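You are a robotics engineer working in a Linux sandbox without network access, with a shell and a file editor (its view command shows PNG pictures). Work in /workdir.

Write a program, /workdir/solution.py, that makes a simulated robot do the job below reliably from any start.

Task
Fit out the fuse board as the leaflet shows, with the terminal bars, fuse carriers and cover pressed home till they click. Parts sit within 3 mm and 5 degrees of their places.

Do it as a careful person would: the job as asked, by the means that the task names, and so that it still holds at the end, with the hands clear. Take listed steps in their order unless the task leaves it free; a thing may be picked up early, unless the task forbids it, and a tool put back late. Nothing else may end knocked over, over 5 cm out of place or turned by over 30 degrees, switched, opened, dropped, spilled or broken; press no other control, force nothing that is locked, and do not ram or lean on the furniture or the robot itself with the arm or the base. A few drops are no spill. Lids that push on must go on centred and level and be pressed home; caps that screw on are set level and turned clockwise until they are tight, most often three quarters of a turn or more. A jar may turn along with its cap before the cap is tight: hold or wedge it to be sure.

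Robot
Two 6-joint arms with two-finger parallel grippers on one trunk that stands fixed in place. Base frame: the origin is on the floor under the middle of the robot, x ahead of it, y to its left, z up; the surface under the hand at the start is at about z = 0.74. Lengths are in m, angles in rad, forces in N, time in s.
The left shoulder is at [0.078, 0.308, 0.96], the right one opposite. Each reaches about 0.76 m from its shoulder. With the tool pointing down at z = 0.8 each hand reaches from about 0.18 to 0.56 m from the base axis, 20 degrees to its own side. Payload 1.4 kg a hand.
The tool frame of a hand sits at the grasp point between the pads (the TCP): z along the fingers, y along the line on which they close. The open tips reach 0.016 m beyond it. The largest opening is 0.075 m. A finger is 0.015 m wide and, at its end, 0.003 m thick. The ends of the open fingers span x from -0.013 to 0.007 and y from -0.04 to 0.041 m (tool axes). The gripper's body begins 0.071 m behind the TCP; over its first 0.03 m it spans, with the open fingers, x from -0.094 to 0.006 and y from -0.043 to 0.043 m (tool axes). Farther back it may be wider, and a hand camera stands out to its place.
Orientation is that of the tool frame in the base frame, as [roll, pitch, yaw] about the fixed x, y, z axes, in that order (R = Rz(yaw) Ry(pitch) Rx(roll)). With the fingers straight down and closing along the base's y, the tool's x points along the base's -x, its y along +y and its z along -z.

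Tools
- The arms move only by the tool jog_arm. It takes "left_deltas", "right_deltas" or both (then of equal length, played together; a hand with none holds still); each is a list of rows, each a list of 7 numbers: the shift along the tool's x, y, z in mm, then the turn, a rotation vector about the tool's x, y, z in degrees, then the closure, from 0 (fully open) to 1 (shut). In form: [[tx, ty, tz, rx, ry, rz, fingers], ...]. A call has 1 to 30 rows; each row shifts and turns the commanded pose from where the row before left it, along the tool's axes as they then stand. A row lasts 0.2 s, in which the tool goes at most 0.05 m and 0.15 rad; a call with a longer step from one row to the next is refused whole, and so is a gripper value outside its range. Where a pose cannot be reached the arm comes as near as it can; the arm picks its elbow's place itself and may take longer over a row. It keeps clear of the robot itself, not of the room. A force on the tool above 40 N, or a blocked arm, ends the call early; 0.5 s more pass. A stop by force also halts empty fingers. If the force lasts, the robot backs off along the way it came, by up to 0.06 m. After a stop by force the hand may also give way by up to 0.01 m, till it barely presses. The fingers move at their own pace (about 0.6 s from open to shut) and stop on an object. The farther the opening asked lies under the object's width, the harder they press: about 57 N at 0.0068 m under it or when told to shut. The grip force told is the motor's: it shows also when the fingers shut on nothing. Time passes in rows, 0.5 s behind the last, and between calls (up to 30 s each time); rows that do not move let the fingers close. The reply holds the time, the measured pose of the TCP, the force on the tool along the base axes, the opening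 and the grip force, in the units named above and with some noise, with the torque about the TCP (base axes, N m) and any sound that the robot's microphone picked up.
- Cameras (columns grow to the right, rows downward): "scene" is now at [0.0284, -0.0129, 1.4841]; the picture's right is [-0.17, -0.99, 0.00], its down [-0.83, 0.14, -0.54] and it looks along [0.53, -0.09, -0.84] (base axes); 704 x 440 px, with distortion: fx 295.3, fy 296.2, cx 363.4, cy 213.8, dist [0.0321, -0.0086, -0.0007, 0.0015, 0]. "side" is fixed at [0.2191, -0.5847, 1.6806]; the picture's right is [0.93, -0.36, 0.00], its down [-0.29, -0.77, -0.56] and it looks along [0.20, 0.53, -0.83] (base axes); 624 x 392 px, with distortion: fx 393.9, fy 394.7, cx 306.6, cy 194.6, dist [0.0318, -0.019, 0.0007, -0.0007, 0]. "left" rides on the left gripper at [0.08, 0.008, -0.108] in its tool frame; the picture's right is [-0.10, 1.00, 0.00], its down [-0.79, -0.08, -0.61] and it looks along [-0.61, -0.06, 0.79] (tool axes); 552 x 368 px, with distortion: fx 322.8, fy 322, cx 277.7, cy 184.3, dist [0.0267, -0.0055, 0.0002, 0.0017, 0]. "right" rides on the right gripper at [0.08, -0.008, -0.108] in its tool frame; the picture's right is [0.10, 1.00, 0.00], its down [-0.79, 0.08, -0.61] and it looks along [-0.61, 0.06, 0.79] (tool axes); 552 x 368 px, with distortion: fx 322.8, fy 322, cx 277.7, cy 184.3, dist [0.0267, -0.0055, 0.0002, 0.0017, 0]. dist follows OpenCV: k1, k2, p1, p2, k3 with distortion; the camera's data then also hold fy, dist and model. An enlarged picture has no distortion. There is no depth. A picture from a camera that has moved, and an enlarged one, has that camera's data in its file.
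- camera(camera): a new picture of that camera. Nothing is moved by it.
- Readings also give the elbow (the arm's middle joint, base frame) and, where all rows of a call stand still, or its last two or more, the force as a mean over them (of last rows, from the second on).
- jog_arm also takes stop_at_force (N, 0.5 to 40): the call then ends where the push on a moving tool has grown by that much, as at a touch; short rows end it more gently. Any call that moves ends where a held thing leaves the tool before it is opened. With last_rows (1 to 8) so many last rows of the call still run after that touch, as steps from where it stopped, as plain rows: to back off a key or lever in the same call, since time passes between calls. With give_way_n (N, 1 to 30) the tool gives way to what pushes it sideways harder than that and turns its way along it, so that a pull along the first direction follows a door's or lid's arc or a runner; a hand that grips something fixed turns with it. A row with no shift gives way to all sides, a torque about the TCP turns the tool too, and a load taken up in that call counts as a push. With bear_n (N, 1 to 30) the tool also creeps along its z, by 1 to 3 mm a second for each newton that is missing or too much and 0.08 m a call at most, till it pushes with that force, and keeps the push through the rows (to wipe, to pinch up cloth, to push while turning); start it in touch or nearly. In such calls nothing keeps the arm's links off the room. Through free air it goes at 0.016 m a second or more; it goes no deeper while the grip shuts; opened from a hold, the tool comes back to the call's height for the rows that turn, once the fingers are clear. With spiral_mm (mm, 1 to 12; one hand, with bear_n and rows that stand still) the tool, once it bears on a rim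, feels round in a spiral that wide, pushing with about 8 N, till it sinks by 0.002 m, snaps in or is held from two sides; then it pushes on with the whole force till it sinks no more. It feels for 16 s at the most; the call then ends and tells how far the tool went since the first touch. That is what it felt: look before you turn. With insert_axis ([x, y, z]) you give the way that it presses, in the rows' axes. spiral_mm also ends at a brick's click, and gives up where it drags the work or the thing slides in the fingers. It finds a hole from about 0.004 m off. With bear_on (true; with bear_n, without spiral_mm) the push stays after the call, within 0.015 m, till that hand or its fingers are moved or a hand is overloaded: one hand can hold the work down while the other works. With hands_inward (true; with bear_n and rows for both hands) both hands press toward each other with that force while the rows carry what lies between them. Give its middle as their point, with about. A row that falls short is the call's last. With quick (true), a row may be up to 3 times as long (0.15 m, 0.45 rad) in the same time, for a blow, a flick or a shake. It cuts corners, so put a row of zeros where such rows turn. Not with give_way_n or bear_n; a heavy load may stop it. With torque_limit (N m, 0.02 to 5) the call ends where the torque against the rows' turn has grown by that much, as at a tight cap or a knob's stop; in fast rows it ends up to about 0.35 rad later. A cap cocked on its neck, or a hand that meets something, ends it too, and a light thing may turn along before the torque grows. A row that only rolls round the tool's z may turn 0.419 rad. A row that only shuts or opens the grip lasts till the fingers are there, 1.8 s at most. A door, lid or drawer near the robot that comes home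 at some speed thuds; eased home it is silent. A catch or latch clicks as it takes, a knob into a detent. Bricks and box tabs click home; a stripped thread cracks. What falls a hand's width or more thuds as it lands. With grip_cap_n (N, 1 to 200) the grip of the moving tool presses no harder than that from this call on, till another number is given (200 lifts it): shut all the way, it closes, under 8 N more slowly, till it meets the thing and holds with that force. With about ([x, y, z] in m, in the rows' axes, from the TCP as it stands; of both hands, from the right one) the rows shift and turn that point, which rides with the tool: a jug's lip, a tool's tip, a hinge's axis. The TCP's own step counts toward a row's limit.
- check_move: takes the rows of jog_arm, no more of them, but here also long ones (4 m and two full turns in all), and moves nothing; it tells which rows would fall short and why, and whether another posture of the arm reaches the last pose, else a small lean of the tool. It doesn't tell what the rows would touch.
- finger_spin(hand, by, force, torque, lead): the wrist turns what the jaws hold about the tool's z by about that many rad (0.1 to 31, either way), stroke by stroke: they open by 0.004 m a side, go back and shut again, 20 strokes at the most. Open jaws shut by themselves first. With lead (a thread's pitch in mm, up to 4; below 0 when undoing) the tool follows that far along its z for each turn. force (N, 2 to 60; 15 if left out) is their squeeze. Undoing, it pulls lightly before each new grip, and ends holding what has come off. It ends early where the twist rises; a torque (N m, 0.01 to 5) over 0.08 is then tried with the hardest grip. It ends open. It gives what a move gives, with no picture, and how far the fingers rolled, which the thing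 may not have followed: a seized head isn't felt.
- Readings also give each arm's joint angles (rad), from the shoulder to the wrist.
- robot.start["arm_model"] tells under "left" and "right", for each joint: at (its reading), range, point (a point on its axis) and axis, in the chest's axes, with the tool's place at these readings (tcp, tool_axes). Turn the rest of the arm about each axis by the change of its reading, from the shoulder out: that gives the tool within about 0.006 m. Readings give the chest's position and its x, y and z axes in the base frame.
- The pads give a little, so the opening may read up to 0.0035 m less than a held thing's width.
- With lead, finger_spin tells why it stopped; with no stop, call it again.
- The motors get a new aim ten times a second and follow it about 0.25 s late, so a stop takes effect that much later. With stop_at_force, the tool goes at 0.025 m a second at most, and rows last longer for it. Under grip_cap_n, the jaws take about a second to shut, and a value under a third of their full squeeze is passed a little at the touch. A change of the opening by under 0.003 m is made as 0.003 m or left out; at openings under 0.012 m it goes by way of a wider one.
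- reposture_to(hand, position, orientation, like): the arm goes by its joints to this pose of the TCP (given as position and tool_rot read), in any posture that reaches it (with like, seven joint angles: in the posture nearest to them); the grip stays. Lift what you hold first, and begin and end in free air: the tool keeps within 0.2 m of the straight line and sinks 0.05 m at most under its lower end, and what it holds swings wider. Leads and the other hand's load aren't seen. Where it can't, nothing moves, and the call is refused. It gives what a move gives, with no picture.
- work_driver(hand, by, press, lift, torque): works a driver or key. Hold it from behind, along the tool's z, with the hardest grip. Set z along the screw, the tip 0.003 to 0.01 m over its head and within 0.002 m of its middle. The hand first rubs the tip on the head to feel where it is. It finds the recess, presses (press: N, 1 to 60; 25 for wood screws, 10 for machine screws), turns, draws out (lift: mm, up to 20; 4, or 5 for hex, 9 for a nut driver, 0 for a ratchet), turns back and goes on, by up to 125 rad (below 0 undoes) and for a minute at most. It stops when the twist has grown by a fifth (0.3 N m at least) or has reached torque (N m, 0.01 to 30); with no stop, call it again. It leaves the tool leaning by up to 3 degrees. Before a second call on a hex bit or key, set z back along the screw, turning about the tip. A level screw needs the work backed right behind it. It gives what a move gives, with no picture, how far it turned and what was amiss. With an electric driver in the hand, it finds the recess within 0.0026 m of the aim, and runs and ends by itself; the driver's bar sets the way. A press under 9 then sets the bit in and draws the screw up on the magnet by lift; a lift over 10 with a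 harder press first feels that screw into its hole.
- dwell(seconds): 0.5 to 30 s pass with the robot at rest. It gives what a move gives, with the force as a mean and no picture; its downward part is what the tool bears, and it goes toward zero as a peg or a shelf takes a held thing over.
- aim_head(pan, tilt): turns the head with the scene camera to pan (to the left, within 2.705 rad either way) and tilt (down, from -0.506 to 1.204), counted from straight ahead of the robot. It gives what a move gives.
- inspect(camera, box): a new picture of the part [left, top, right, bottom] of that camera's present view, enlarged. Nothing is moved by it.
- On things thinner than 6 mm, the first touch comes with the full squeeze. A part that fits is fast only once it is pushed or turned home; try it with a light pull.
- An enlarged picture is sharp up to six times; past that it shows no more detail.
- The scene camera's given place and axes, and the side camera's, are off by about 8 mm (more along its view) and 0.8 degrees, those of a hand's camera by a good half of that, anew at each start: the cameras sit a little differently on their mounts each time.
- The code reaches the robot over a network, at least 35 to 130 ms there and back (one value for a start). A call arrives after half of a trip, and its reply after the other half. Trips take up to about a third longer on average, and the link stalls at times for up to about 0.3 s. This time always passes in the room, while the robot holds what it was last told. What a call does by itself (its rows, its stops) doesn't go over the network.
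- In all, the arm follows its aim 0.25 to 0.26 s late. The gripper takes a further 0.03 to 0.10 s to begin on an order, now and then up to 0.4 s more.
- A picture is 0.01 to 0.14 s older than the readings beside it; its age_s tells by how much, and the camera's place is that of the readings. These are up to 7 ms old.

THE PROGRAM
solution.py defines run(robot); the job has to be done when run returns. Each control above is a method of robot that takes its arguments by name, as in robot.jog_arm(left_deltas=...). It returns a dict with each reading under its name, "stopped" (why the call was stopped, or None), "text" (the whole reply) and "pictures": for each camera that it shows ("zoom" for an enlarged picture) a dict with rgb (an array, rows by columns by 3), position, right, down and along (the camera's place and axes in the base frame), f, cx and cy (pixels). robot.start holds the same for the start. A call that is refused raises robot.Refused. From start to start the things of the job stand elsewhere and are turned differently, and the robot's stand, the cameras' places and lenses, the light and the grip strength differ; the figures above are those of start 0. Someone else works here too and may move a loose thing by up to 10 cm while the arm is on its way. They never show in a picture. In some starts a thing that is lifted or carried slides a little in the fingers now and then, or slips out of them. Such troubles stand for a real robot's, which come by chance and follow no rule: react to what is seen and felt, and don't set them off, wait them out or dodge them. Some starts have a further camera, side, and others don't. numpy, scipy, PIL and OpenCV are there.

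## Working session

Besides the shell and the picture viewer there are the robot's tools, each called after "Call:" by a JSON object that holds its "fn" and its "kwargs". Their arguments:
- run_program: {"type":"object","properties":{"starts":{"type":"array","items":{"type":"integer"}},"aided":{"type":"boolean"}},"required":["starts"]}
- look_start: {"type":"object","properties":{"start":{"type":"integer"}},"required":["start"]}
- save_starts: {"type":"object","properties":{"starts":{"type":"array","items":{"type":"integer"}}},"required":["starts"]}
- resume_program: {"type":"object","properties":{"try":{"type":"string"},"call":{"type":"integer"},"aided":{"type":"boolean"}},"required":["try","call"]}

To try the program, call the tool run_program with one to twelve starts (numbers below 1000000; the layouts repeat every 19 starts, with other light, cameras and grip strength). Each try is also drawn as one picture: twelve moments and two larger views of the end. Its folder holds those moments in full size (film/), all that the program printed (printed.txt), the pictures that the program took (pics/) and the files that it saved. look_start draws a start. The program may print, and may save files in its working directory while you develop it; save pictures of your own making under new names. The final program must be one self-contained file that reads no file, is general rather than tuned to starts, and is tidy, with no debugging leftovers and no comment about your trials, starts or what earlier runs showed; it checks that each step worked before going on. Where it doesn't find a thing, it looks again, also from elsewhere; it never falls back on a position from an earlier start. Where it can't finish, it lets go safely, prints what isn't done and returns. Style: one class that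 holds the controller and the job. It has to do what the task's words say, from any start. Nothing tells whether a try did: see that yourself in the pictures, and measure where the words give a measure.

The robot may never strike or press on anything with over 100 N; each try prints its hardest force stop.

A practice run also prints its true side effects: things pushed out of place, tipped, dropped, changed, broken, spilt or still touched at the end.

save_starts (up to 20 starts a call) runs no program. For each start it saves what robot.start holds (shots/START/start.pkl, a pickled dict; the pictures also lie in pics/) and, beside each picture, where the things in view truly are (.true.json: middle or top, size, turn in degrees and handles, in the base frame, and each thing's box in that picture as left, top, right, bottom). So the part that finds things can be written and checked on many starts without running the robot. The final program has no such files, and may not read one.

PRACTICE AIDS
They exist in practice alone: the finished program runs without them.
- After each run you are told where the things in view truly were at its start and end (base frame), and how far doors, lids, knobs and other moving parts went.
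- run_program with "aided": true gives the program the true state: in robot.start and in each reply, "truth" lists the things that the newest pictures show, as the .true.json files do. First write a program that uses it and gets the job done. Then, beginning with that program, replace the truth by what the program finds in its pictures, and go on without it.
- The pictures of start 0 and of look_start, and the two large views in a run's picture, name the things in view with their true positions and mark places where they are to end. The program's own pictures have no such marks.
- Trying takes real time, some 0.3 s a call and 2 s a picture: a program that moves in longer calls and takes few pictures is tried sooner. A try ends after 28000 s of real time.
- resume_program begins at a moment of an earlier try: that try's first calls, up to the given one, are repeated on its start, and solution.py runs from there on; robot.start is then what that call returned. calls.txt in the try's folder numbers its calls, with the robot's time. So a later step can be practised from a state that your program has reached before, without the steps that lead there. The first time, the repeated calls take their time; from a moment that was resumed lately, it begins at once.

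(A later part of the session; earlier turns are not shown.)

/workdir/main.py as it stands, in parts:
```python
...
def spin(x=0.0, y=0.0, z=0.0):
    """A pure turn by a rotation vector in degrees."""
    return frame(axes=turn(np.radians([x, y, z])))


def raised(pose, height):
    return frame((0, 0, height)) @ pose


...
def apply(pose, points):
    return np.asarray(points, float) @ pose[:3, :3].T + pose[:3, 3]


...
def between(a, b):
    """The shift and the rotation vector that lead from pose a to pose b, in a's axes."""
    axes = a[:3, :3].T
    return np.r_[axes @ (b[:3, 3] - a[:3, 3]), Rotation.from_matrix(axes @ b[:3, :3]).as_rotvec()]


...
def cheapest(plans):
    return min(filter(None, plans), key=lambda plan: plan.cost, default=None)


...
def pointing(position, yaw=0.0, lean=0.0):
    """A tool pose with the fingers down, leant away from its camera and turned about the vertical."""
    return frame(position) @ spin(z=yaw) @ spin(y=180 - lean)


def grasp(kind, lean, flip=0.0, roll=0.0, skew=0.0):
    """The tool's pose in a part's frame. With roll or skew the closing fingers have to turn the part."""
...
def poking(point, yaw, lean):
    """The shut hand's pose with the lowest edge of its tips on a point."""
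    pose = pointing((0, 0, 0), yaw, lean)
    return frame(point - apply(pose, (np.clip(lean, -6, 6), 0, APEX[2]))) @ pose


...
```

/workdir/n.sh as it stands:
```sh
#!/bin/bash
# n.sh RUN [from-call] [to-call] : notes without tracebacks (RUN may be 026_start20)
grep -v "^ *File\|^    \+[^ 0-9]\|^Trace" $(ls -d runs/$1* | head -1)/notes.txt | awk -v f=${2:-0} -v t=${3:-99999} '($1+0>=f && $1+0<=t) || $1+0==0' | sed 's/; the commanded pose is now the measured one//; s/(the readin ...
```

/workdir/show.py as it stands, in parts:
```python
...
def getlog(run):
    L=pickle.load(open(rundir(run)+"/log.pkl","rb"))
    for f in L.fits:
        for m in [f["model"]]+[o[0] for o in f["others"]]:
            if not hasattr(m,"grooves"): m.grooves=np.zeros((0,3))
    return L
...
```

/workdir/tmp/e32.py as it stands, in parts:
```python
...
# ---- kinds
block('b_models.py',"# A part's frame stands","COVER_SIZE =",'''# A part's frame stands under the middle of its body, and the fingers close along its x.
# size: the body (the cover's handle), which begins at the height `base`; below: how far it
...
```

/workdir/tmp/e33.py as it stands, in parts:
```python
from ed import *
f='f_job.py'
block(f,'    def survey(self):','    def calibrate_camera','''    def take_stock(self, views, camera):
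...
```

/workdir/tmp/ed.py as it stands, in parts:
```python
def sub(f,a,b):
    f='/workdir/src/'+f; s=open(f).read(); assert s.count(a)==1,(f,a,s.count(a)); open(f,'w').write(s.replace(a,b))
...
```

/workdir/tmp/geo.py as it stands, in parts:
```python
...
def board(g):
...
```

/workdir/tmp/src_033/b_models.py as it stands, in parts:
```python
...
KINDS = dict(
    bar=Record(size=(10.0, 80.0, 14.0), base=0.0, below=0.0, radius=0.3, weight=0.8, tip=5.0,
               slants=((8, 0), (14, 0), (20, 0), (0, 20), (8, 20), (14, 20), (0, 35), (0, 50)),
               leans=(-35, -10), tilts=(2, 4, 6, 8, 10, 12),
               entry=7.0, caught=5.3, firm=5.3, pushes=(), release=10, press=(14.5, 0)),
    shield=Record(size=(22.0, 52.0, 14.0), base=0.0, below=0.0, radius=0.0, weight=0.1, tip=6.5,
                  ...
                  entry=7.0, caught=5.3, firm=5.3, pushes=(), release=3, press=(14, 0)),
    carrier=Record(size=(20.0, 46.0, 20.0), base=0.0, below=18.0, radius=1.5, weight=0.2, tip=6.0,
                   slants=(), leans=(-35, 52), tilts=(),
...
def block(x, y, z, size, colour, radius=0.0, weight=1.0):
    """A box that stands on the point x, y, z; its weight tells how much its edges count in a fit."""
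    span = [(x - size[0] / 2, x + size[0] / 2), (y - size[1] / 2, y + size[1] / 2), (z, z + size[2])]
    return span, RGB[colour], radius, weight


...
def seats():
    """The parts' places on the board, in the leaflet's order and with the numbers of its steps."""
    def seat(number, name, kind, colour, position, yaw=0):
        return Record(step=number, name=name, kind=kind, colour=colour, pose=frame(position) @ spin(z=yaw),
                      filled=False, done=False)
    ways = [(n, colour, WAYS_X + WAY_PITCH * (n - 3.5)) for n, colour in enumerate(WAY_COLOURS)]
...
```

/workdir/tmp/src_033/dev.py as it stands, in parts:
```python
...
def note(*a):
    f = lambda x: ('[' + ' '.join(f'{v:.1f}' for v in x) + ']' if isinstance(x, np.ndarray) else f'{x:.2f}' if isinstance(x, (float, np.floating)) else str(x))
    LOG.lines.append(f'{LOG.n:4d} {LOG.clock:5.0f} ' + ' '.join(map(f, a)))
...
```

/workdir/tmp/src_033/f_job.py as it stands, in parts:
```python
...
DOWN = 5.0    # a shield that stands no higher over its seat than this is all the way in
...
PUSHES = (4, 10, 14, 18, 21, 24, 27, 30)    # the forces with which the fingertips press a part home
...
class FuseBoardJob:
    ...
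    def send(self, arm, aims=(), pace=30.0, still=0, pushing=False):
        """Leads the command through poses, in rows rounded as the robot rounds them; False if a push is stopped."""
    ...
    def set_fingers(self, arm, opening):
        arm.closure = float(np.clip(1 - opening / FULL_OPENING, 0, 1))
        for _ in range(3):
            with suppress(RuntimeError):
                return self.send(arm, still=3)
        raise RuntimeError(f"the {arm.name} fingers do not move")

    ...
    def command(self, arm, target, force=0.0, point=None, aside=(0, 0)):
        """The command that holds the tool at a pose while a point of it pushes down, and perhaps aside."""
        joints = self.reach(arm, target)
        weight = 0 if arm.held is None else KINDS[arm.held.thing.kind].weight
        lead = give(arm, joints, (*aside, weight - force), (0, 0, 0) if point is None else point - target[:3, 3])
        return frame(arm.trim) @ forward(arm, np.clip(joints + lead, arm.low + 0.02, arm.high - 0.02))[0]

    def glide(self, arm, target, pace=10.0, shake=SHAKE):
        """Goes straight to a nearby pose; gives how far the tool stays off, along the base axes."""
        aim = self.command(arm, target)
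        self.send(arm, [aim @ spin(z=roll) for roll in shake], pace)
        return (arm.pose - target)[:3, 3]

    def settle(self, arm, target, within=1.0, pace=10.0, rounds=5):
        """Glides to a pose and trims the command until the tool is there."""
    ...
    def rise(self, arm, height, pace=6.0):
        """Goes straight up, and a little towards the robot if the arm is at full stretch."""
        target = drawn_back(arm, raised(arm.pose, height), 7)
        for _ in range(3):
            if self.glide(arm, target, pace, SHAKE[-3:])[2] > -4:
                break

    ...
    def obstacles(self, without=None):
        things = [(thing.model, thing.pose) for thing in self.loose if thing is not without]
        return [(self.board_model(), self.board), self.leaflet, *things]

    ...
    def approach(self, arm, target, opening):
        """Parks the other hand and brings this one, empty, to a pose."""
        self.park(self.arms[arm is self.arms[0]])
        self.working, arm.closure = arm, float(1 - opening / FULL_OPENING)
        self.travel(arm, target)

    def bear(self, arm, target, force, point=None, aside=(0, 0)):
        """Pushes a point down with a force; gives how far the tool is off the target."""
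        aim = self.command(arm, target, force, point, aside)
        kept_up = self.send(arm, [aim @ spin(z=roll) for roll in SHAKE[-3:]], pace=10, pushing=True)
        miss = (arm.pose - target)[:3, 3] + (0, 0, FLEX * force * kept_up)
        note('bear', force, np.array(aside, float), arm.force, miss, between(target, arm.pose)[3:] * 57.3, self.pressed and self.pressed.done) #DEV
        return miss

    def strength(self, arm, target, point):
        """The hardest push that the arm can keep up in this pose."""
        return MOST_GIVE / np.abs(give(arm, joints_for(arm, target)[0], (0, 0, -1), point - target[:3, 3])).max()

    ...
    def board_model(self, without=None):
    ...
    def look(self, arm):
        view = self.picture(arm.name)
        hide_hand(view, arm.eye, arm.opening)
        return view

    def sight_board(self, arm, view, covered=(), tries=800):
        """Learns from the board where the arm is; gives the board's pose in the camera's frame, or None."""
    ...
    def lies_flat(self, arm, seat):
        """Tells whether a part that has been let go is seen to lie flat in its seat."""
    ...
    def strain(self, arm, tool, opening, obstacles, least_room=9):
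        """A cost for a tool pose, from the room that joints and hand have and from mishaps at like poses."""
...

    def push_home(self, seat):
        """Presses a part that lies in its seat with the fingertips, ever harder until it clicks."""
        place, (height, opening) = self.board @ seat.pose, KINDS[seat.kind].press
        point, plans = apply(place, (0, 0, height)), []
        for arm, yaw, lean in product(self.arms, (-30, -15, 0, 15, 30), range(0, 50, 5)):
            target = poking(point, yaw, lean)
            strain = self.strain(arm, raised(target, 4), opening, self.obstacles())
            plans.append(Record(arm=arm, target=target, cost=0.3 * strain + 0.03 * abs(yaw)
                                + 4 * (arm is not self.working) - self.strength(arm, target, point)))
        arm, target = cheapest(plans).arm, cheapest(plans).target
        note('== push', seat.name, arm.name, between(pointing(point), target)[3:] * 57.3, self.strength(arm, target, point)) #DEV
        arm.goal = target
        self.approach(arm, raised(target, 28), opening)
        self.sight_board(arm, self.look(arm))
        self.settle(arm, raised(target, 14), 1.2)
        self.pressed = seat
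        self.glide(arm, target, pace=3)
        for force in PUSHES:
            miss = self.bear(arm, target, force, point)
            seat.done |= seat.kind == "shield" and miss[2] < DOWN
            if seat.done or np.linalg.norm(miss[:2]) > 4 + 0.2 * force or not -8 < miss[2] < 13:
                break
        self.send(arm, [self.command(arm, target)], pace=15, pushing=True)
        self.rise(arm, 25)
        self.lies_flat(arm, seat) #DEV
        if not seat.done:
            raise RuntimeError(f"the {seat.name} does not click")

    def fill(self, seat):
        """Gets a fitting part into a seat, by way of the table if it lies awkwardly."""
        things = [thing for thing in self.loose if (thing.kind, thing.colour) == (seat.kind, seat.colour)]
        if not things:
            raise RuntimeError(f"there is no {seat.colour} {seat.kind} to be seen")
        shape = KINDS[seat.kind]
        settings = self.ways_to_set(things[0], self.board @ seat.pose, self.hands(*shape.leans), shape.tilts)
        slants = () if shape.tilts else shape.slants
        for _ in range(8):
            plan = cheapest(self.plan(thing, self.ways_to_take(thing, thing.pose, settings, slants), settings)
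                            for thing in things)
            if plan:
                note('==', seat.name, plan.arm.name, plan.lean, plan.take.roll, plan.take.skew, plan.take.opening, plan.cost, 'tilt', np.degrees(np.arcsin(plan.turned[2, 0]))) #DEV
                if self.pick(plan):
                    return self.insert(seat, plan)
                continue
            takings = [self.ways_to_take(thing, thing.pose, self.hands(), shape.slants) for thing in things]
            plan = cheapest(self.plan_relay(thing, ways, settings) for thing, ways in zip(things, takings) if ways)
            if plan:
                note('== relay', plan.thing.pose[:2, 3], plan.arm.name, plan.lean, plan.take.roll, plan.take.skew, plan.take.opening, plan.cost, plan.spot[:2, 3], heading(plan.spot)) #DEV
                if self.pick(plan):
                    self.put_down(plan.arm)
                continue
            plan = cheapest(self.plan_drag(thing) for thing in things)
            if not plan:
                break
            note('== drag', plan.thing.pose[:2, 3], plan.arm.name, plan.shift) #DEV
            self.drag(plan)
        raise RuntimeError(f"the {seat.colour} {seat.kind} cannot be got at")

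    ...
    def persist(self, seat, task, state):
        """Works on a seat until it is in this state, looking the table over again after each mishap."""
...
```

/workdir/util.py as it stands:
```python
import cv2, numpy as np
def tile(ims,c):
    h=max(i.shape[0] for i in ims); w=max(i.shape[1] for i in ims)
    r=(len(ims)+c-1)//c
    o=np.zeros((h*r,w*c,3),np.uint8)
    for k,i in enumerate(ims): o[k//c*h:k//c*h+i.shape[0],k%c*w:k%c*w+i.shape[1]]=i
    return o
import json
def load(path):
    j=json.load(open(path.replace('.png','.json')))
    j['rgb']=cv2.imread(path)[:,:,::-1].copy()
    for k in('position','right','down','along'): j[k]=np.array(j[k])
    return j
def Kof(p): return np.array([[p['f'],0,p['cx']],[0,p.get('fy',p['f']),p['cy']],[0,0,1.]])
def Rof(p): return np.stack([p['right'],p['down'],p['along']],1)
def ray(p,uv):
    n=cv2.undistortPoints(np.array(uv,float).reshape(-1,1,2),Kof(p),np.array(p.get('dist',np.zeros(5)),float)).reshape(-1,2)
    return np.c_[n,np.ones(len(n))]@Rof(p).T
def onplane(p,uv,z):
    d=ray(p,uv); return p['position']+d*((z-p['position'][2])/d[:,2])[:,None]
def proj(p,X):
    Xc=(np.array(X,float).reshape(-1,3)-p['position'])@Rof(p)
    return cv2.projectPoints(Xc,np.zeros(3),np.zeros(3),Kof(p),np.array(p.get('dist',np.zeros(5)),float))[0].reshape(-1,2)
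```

```bash
cd /workdir/tmp; cat > e34.py <<'E'
from ed import *
f='f_job.py'
block(f,'    def push_home(self, seat):','    def fill(self','''    def plan_push(self, seat, gripping):
        """The arm, tool pose and opening with which a part in its seat can be pressed hardest, and the point."""
        place, shape = self.board @ seat.pose, KINDS[seat.kind]
        point, opening = apply(place, (0, 0, shape.press[0])), shape.size[0] + 5 if gripping else shape.press[1]
        if gripping:
            targets = [raised(place @ grasp(seat.kind, lean), 5) @ spin(z=0) for lean in range(0, 50, 5)]
            targets += [raised(place @ grasp(seat.kind, lean, 180), 5) for lean in range(0, 50, 5)]
        else:
            targets = [poking(point, yaw, lean) for yaw in (-30, -15, 0, 15, 30) for lean in range(0, 50, 5)]
        around = [(self.board_model(seat), self.board), *self.obstacles()[1:]]
        return cheapest(Record(arm=arm, target=target, opening=opening, point=point,
                               cost=0.3 * self.strain(arm, raised(target, 4), opening, around)
                               + 4 * (arm is not self.working) - self.strength(arm, target, point))
                        for arm, target in product(self.arms, targets))

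    def push_home(self, seat):
        """Presses a part that lies in its seat, ever harder until it clicks.

        The fingertips do that from above; but they can tip a tall carrier over, so that is gripped if it will serve.
        """
        gripping = seat.kind == "carrier" and seat.pushed % 3 < 2
        plan = self.plan_push(seat, gripping)
        arm, target, seat.pushed = plan.arm, plan.target, seat.pushed + 1
        note('== push', seat.name, arm.name, gripping, between(pointing(plan.point), target)[3:] * 57.3, self.strength(arm, target, plan.point)) #DEV
        arm.goal, over = target, 14 + 6 * gripping
        self.approach(arm, raised(target, over + 14), plan.opening)
        self.sight_board(arm, self.look(arm))
        self.settle(arm, raised(target, over), 1.0)
        self.pressed = seat
        first = self.glide(arm, target, pace=3)
        try:
            if gripping and first[2] < 5:
                self.set_fingers(arm, 0)
            for force in PUSHES if arm.closure == 1 or not gripping else ():
                miss = self.bear(arm, target, force, plan.point)
                seat.done |= seat.kind == "shield" and miss[2] < DOWN
                drift = np.abs((miss - first) @ self.board[:3, :2]) / (3 + 3 * gripping, 4 + 0.2 * force)
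                if seat.done or drift.max() > 1 or not -8 < miss[2] < 13:
                    break
        finally:
            self.send(arm, [self.command(arm, raised(target, -3 * gripping), 1.2 * gripping)], pace=15, pushing=True)
            self.set_fingers(arm, plan.opening)
        self.rise(arm, over + 11, pace=4)
        self.lies_flat(arm, seat) #DEV
        if not seat.done:
            raise RuntimeError(f"the {seat.name} does not click")

''')
sub(f,'''            targets = [raised(place @ grasp(seat.kind, lean), 5) @ spin(z=0) for lean in range(0, 50, 5)]
            targets += [raised(place @ grasp(seat.kind, lean, 180), 5) for lean in range(0, 50, 5)]
''','''            targets = [raised(place @ grasp(seat.kind, lean, flip), 5) for flip in (0, 180) for lean in range(0, 50, 5)]
''')
sub('b_models.py','filled=False, done=False)','filled=False, done=False, pushed=0)')
sub('b_models.py','''    carrier=Record(size=(20.0, 46.0, 20.0), base=0.0, below=18.0, radius=1.5, weight=0.2, tip=6.0,''','''    carrier=Record(size=(20.0, 46.0, 20.0), base=0.0, below=18.0, radius=1.5, weight=0.2, tip=6.0,''')
E
python3 e34.py; cd ..; cat > tmp/s1.py <<'E'
def script(job):
    for seat in job.seats[10:14]: job.persist(seat, job.push_home, "done")
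E
python3 resume.py 033_start89 542 tmp/s1.py
```

```text
/workdir/runs/033_start89 542
```

Call:
{"fn": "resume_program", "kwargs": {"try": "033_start89", "call": 542}}

```text
start 89: the program ran to its end; ended at 1410 s after 140 calls; force stops 0; side effects: none; picture: runs/034_start89/film.png
truly, at the start (base frame, m): green fuse shield middle [0.466, 0.294, 0.747], turned -74.0 degrees; red fuse shield middle [0.586, 0.337, 0.747], turned -88.0 degrees; white fuse shield middle [0.391, 0.362, 0.747], turned -106.0 degrees; blue fuse shield middle [0.392, 0.253, 0.747], turned -122.0 degrees; red fuse shield middle [0.465, 0.214, 0.747], turned -100.0 degrees; yellow fuse shield middle [0.485, 0.386, 0.747], turned -116.0 degrees; white fuse shield middle [0.587, 0.389, 0.747], turned -95.0 degrees; blue fuse shield middle [0.564, 0.22, 0.747], turned -89.0 degrees; green fuse carrier middle [0.372, -0.409, 0.767], turned -105.0 degrees; red fuse carrier middle [0.412, -0.258, 0.767], turned -105.0 degrees; white fuse carrier middle [0.476, -0.329, 0.767], turned -105.0 degrees; blue fuse carrier middle [0.386, -0.359, 0.767], turned -105.0 degrees; red fuse carrier middle [0.45, -0.429, 0.767], turned -105.0 degrees; yellow fuse carrier middle [0.489, -0.278, 0.767], turned -105.0 degrees; white fuse carrier middle [0.399, -0.309, 0.767], turned -105.0 degrees; blue fuse carrier middle [0.463, -0.379, 0.767], turned -105.0 degrees
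truly, at the end (base frame, m): green fuse shield middle [0.528, 0.129, 0.791], turned -90.0 degrees; red fuse shield middle [0.528, 0.016, 0.788], turned -90.0 degrees; white fuse shield middle [0.528, 0.072, 0.789], turned -90.0 degrees; blue fuse shield middle [0.528, 0.044, 0.788], turned -90.0 degrees; red fuse shield middle [0.528, 0.1, 0.788], turned -90.0 degrees; yellow fuse shield middle [0.528, -0.012, 0.788], turned -90.0 degrees; white fuse shield middle [0.528, -0.04, 0.788], turned -90.0 degrees; blue fuse shield middle [0.528, -0.068, 0.788], turned -90.0 degrees; green fuse carrier middle [0.528, 0.132, 0.798], turned -90.0 degrees; red fuse carrier middle [0.528, 0.101, 0.797], turned -90.0 degrees; white fuse carrier middle [0.475, -0.329, 0.767], turned -105.0 degrees; blue fuse carrier middle [0.528, 0.045, 0.796], turned -90.0 degrees; red fuse carrier middle [0.449, -0.429, 0.767], turned -105.0 degrees; yellow fuse carrier middle [0.489, -0.278, 0.767], turned -105.0 degrees; white fuse carrier middle [0.528, 0.074, 0.8], turned -90.0 degrees; blue fuse carrier middle [0.462, -0.379, 0.767], turned -105.0 degrees
green carrier of way 1: the green carrier of way 1 does not click
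green carrier of way 1: the green carrier of way 1 does not click
green carrier of way 1: the green carrier of way 1 does not click
green carrier of way 1: the green carrier of way 1 does not click
green carrier of way 1: the green carrier of way 1 does not click
green carrier of way 1: the green carrier of way 1 does not click
green carrier of way 1: the green carrier of way 1 does not click
Traceback (most recent call last):
  File "solution.py", line 1529, in run
    script(job)
    ~~~~~~^^^^^
  File "solution.py", line 1536, in script
    for seat in job.seats[10:14]: job.persist(seat, job.push_home, "done")
                                  ~~~~~~~~~~~^^^^^^^^^^^^^^^^^^^^^^^^^^^^^
  File "solution.py", line 1454, in persist
    raise RuntimeError(f"the {seat.name} could not be fitted")
RuntimeError: the green carrier of way 1 could not be fitted
```

```bash
cd /workdir; ./n.sh 034 | grep -v "settle\|stock\|survey\|checkpoint" | head -70 | cut -c1-150
```

```text
 543  1089 == push green carrier of way 1 left True [-0.0 -10.0 -0.5] 20.49
 549  1107 board 0.87 0.56 [-0.6 0.3 -0.9 -0.3 0.1 -0.2] [0.2 0.2 0.3 0.1 0.2 0.1]
 556  1120 board 0.87 0.63 [0.6 -1.1 -0.2 -0.2 0.2 -0.1] [0.2 0.2 0.3 0.1 0.2 0.1]
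 556  1120 seated 0.69 0.07 [-0.1 0.5 3.2 -1.2 -0.8 0.0]
 556  1120 MISHAP the green carrier of way 1 does not click
 563  1138 == push green carrier of way 1 left True [-0.1 -20.0 -0.4] 20.47
 566  1146 board 0.84 0.51 [-0.2 -1.1 -1.2 -0.1 0.1 -0.2] [0.2 0.2 0.3 0.1 0.1 0.1]
 573  1159 board 0.85 0.55 [0.3 -0.2 -0.0 -0.3 0.2 -0.2] [0.2 0.2 0.2 0.1 0.1 0.1]
 573  1159 seated 0.65 0.10 [-0.5 -0.0 0.7 0.2 -1.5 -0.1]
 573  1159 MISHAP the green carrier of way 1 does not click
 580  1178 == push green carrier of way 1 left False [-10.5 -39.1 -28.8] 20.65
 583  1186 board 0.82 0.44 [0.9 -0.6 -0.5 -0.3 -0.1 -0.1] [0.4 0.3 0.5 0.2 0.2 0.1]
 586  1193 bear 4 [0.0 0.0] [-1.4 1.3 4.9] [2.0 0.1 5.8] [0.1 -0.6 -0.4] False
 587  1195 bear 10 [0.0 0.0] [-0.7 1.6 10.2] [2.2 0.6 6.8] [0.1 -0.5 -0.4] False
 588  1196 bear 14 [0.0 0.0] [-0.2 -0.2 14.9] [3.4 0.7 6.5] [0.2 -1.1 -0.2] False
 589  1198 bear 18 [0.0 0.0] [0.4 0.5 17.8] [2.6 0.5 6.8] [-0.1 -1.0 -0.0] False
 590  1200 bear 21 [0.0 0.0] [-1.3 -0.1 21.8] [-0.5 2.7 4.5] [-0.8 -0.7 0.5] False
 594  1206 board 0.86 0.31 [0.9 -0.1 0.0 -0.0 0.1 -0.0] [0.3 0.3 0.7 0.3 0.3 0.2]
 594  1206 seated 0.85 0.13 [0.2 0.3 2.2 1.1 1.1 -0.0]
 594  1206 MISHAP the green carrier of way 1 does not click
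 601  1224 == push green carrier of way 1 left True [-0.1 -30.0 -0.4] 18.51
 604  1232 board 0.81 0.46 [-0.1 0.3 -0.3 -0.0 -0.0 -0.1] [0.2 0.2 0.2 0.1 0.1 0.1]
 611  1245 board 0.85 0.48 [0.4 0.1 -0.3 -0.1 0.1 -0.1] [0.1 0.2 0.2 0.1 0.1 0.1]
 611  1245 seated 0.62 0.36 [0.1 0.0 2.0 0.6 0.2 0.1]
 611  1245 MISHAP the green carrier of way 1 does not click
 618  1263 == push green carrier of way 1 left True [-0.0 -10.0 -0.5] 20.48
 621  1271 board 0.86 0.58 [-0.8 0.7 -0.2 -0.1 0.1 -0.2] [0.2 0.2 0.2 0.1 0.1 0.1]
 629  1287 board 0.89 0.63 [-0.1 0.2 0.3 -0.2 0.1 -0.1] [0.2 0.2 0.3 0.1 0.1 0.1]
 629  1287 seated 0.61 0.43 [-0.6 0.5 2.3 -1.3 -2.7 -0.1]
 629  1287 MISHAP the green carrier of way 1 does not click
 636  1306 == push green carrier of way 1 right False [-5.9 -44.7 -14.2] 12.13
 640  1317 board 0.80 0.48 [-0.8 1.6 -0.8 -0.3 0.0 -0.0] [0.5 0.3 0.6 0.2 0.3 0.2]
 645  1327 bear 4 [0.0 0.0] [-5.6 -5.4 3.9] [0.0 1.8 2.6] [-0.2 -0.2 0.2] False
 646  1330 bear 10 [0.0 0.0] [-2.3 -1.3 10.5] [-1.0 2.2 2.9] [-0.4 0.2 0.1] False
 647  1332 TEXT stopped in row 6 (right hand): the arm was blocked (hand on something outside)
 648  1333 bear 14 [0.0 0.0] [4.4 4.8 0.3] [2.5 2.8 3.7] [0.5 -1.4 0.4] False
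 649  1338 TEXT stopped in row 19 (right hand): the arm was blocked (hand on something outside)
 650  1339 bear 18 [0.0 0.0] [0.1 0.6 0.2] [1.2 2.2 3.3] [0.5 -1.1 0.1] False
 651  1344 TEXT stopped in row 22 (right hand): the arm was blocked (hand on something outside)
 652  1345 bear 21 [0.0 0.0] [-3.2 -4.5 -0.2] [-1.7 2.1 3.3] [0.5 -0.9 0.2] False
 653  1351 TEXT stopped in row 24 (right hand): the arm was blocked (hand on something outside)
 654  1351 bear 24 [0.0 0.0] [-2.3 -1.8 -0.4] [-5.5 2.6 3.3] [0.2 -0.7 0.2] False
 655  1357 TEXT stopped in row 24 (right hand): the arm was blocked (hand on something outside)
 656  1358 bear 27 [0.0 0.0] [-2.4 -2.9 0.9] [-9.7 1.3 3.7] [-0.1 0.7 0.6] False
 662  1365 board 0.81 0.59 [1.0 0.3 -0.2 -0.1 -0.1 -0.1] [0.2 0.2 0.3 0.2 0.2 0.1]
 662  1365 seated 0.80 0.23 [-0.1 -0.1 -0.5 -1.5 -0.5 0.0]
 662  1365 MISHAP the green carrier of way 1 does not click
 670  1386 == push green carrier of way 1 left True [-0.1 -20.0 -0.4] 20.46
 673  1394 board 0.84 0.50 [0.9 0.2 0.3 -0.2 0.3 -0.1] [0.1 0.2 0.2 0.1 0.1 0.1]
 682  1410 board 0.85 0.54 [-0.0 -1.5 -0.5 -0.1 0.1 -0.0] [0.2 0.2 0.3 0.1 0.1 0.1]
 682  1410 seated 0.65 0.13 [-0.2 0.1 1.8 1.5 0.1 -0.2]
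 682  1410 MISHAP the green carrier of way 1 does not click
 682  1410 Traceback (most recent call last):
RuntimeError: the green carrier of way 1 could not be fitted

 682  1410 cpu 58.09 MB 225.14
```

```bash
cd /workdir; ./n.sh 034 549 556 | cut -c1-150; python3 show.py 034 549,556,583,594 2 "100,0,460,200" 1.6 nofit; python3 - <<'E'
from show import *
L=getlog('034')
for c in L.calls:
    if 549<=c[0]<=555: print(c[0],c[1],len(c[2].get('left_deltas',[])),{k:v for k,v in c[3].items() if k in('left_position','left_ft_force','left_opening','stopped')})
E
```

```text
 549  1107 board 0.87 0.56 [-0.6 0.3 -0.9 -0.3 0.1 -0.2] [0.2 0.2 0.3 0.1 0.2 0.1]
 550  1110   settle [-0.4 0.2 0.3]
 556  1120 board 0.87 0.63 [0.6 -1.1 -0.2 -0.2 0.2 -0.1] [0.2 0.2 0.3 0.1 0.2 0.1]
 556  1120 seated 0.69 0.07 [-0.1 0.5 3.2 -1.2 -0.8 0.0]
 556  1120 MISHAP the green carrier of way 1 does not click
RuntimeError: the green carrier of way 1 could not be fitted

550 jog_arm 7 {'stopped': None, 'left_position': [0.5257, 0.125, 0.8439], 'left_ft_force': [-2.5, 1.6, -0.8], 'left_opening': 0.025}
551 jog_arm 12 {'stopped': None, 'left_position': [0.5265, 0.1247, 0.8355], 'left_ft_force': [5.7, -2.7, 3.7], 'left_opening': 0.025}
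552 jog_arm 1 {'stopped': None, 'left_position': [0.5262, 0.1252, 0.8344], 'left_ft_force': [-9.8, 4.2, 5.1], 'left_opening': 0.025}
553 jog_arm 3 {'stopped': None, 'left_position': [0.5265, 0.1255, 0.8346], 'left_ft_force': [-4.2, 0.6, 5.2], 'left_opening': 0.025}
554 jog_arm 15 {'stopped': None, 'left_position': [0.5248, 0.1258, 0.8605], 'left_ft_force': [-6.7, 2.7, -2.9], 'left_opening': 0.025}
555 jog_arm 3 {'stopped': None, 'left_position': [0.5262, 0.1265, 0.8629], 'left_ft_force': [-3.8, 1.8, -0.8], 'left_opening': 0.025}
```

View /workdir/tmp/a.png

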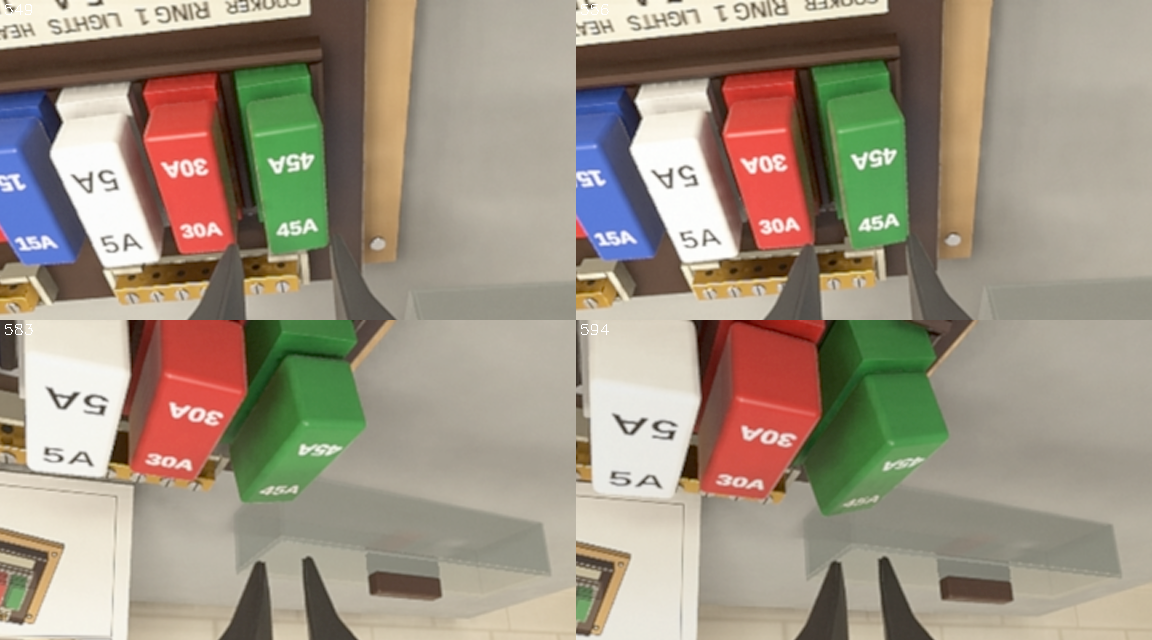

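```bash
cd /workdir && ls && wc -l src/*.py
```

```text
build.py
devbase.py
exp.py
kin.py
main.py
n.sh
pics
resume.py
runs
shots
show.py
solution.py
src
start0
tmp
util.py
vis.py
visdev.py
   91 src/a_head.py
  129 src/b_models.py
  259 src/c_vision.py
  115 src/d_find.py
   56 src/dev.py
  186 src/e_arm.py
  697 src/f_job.py
 1533 total
```

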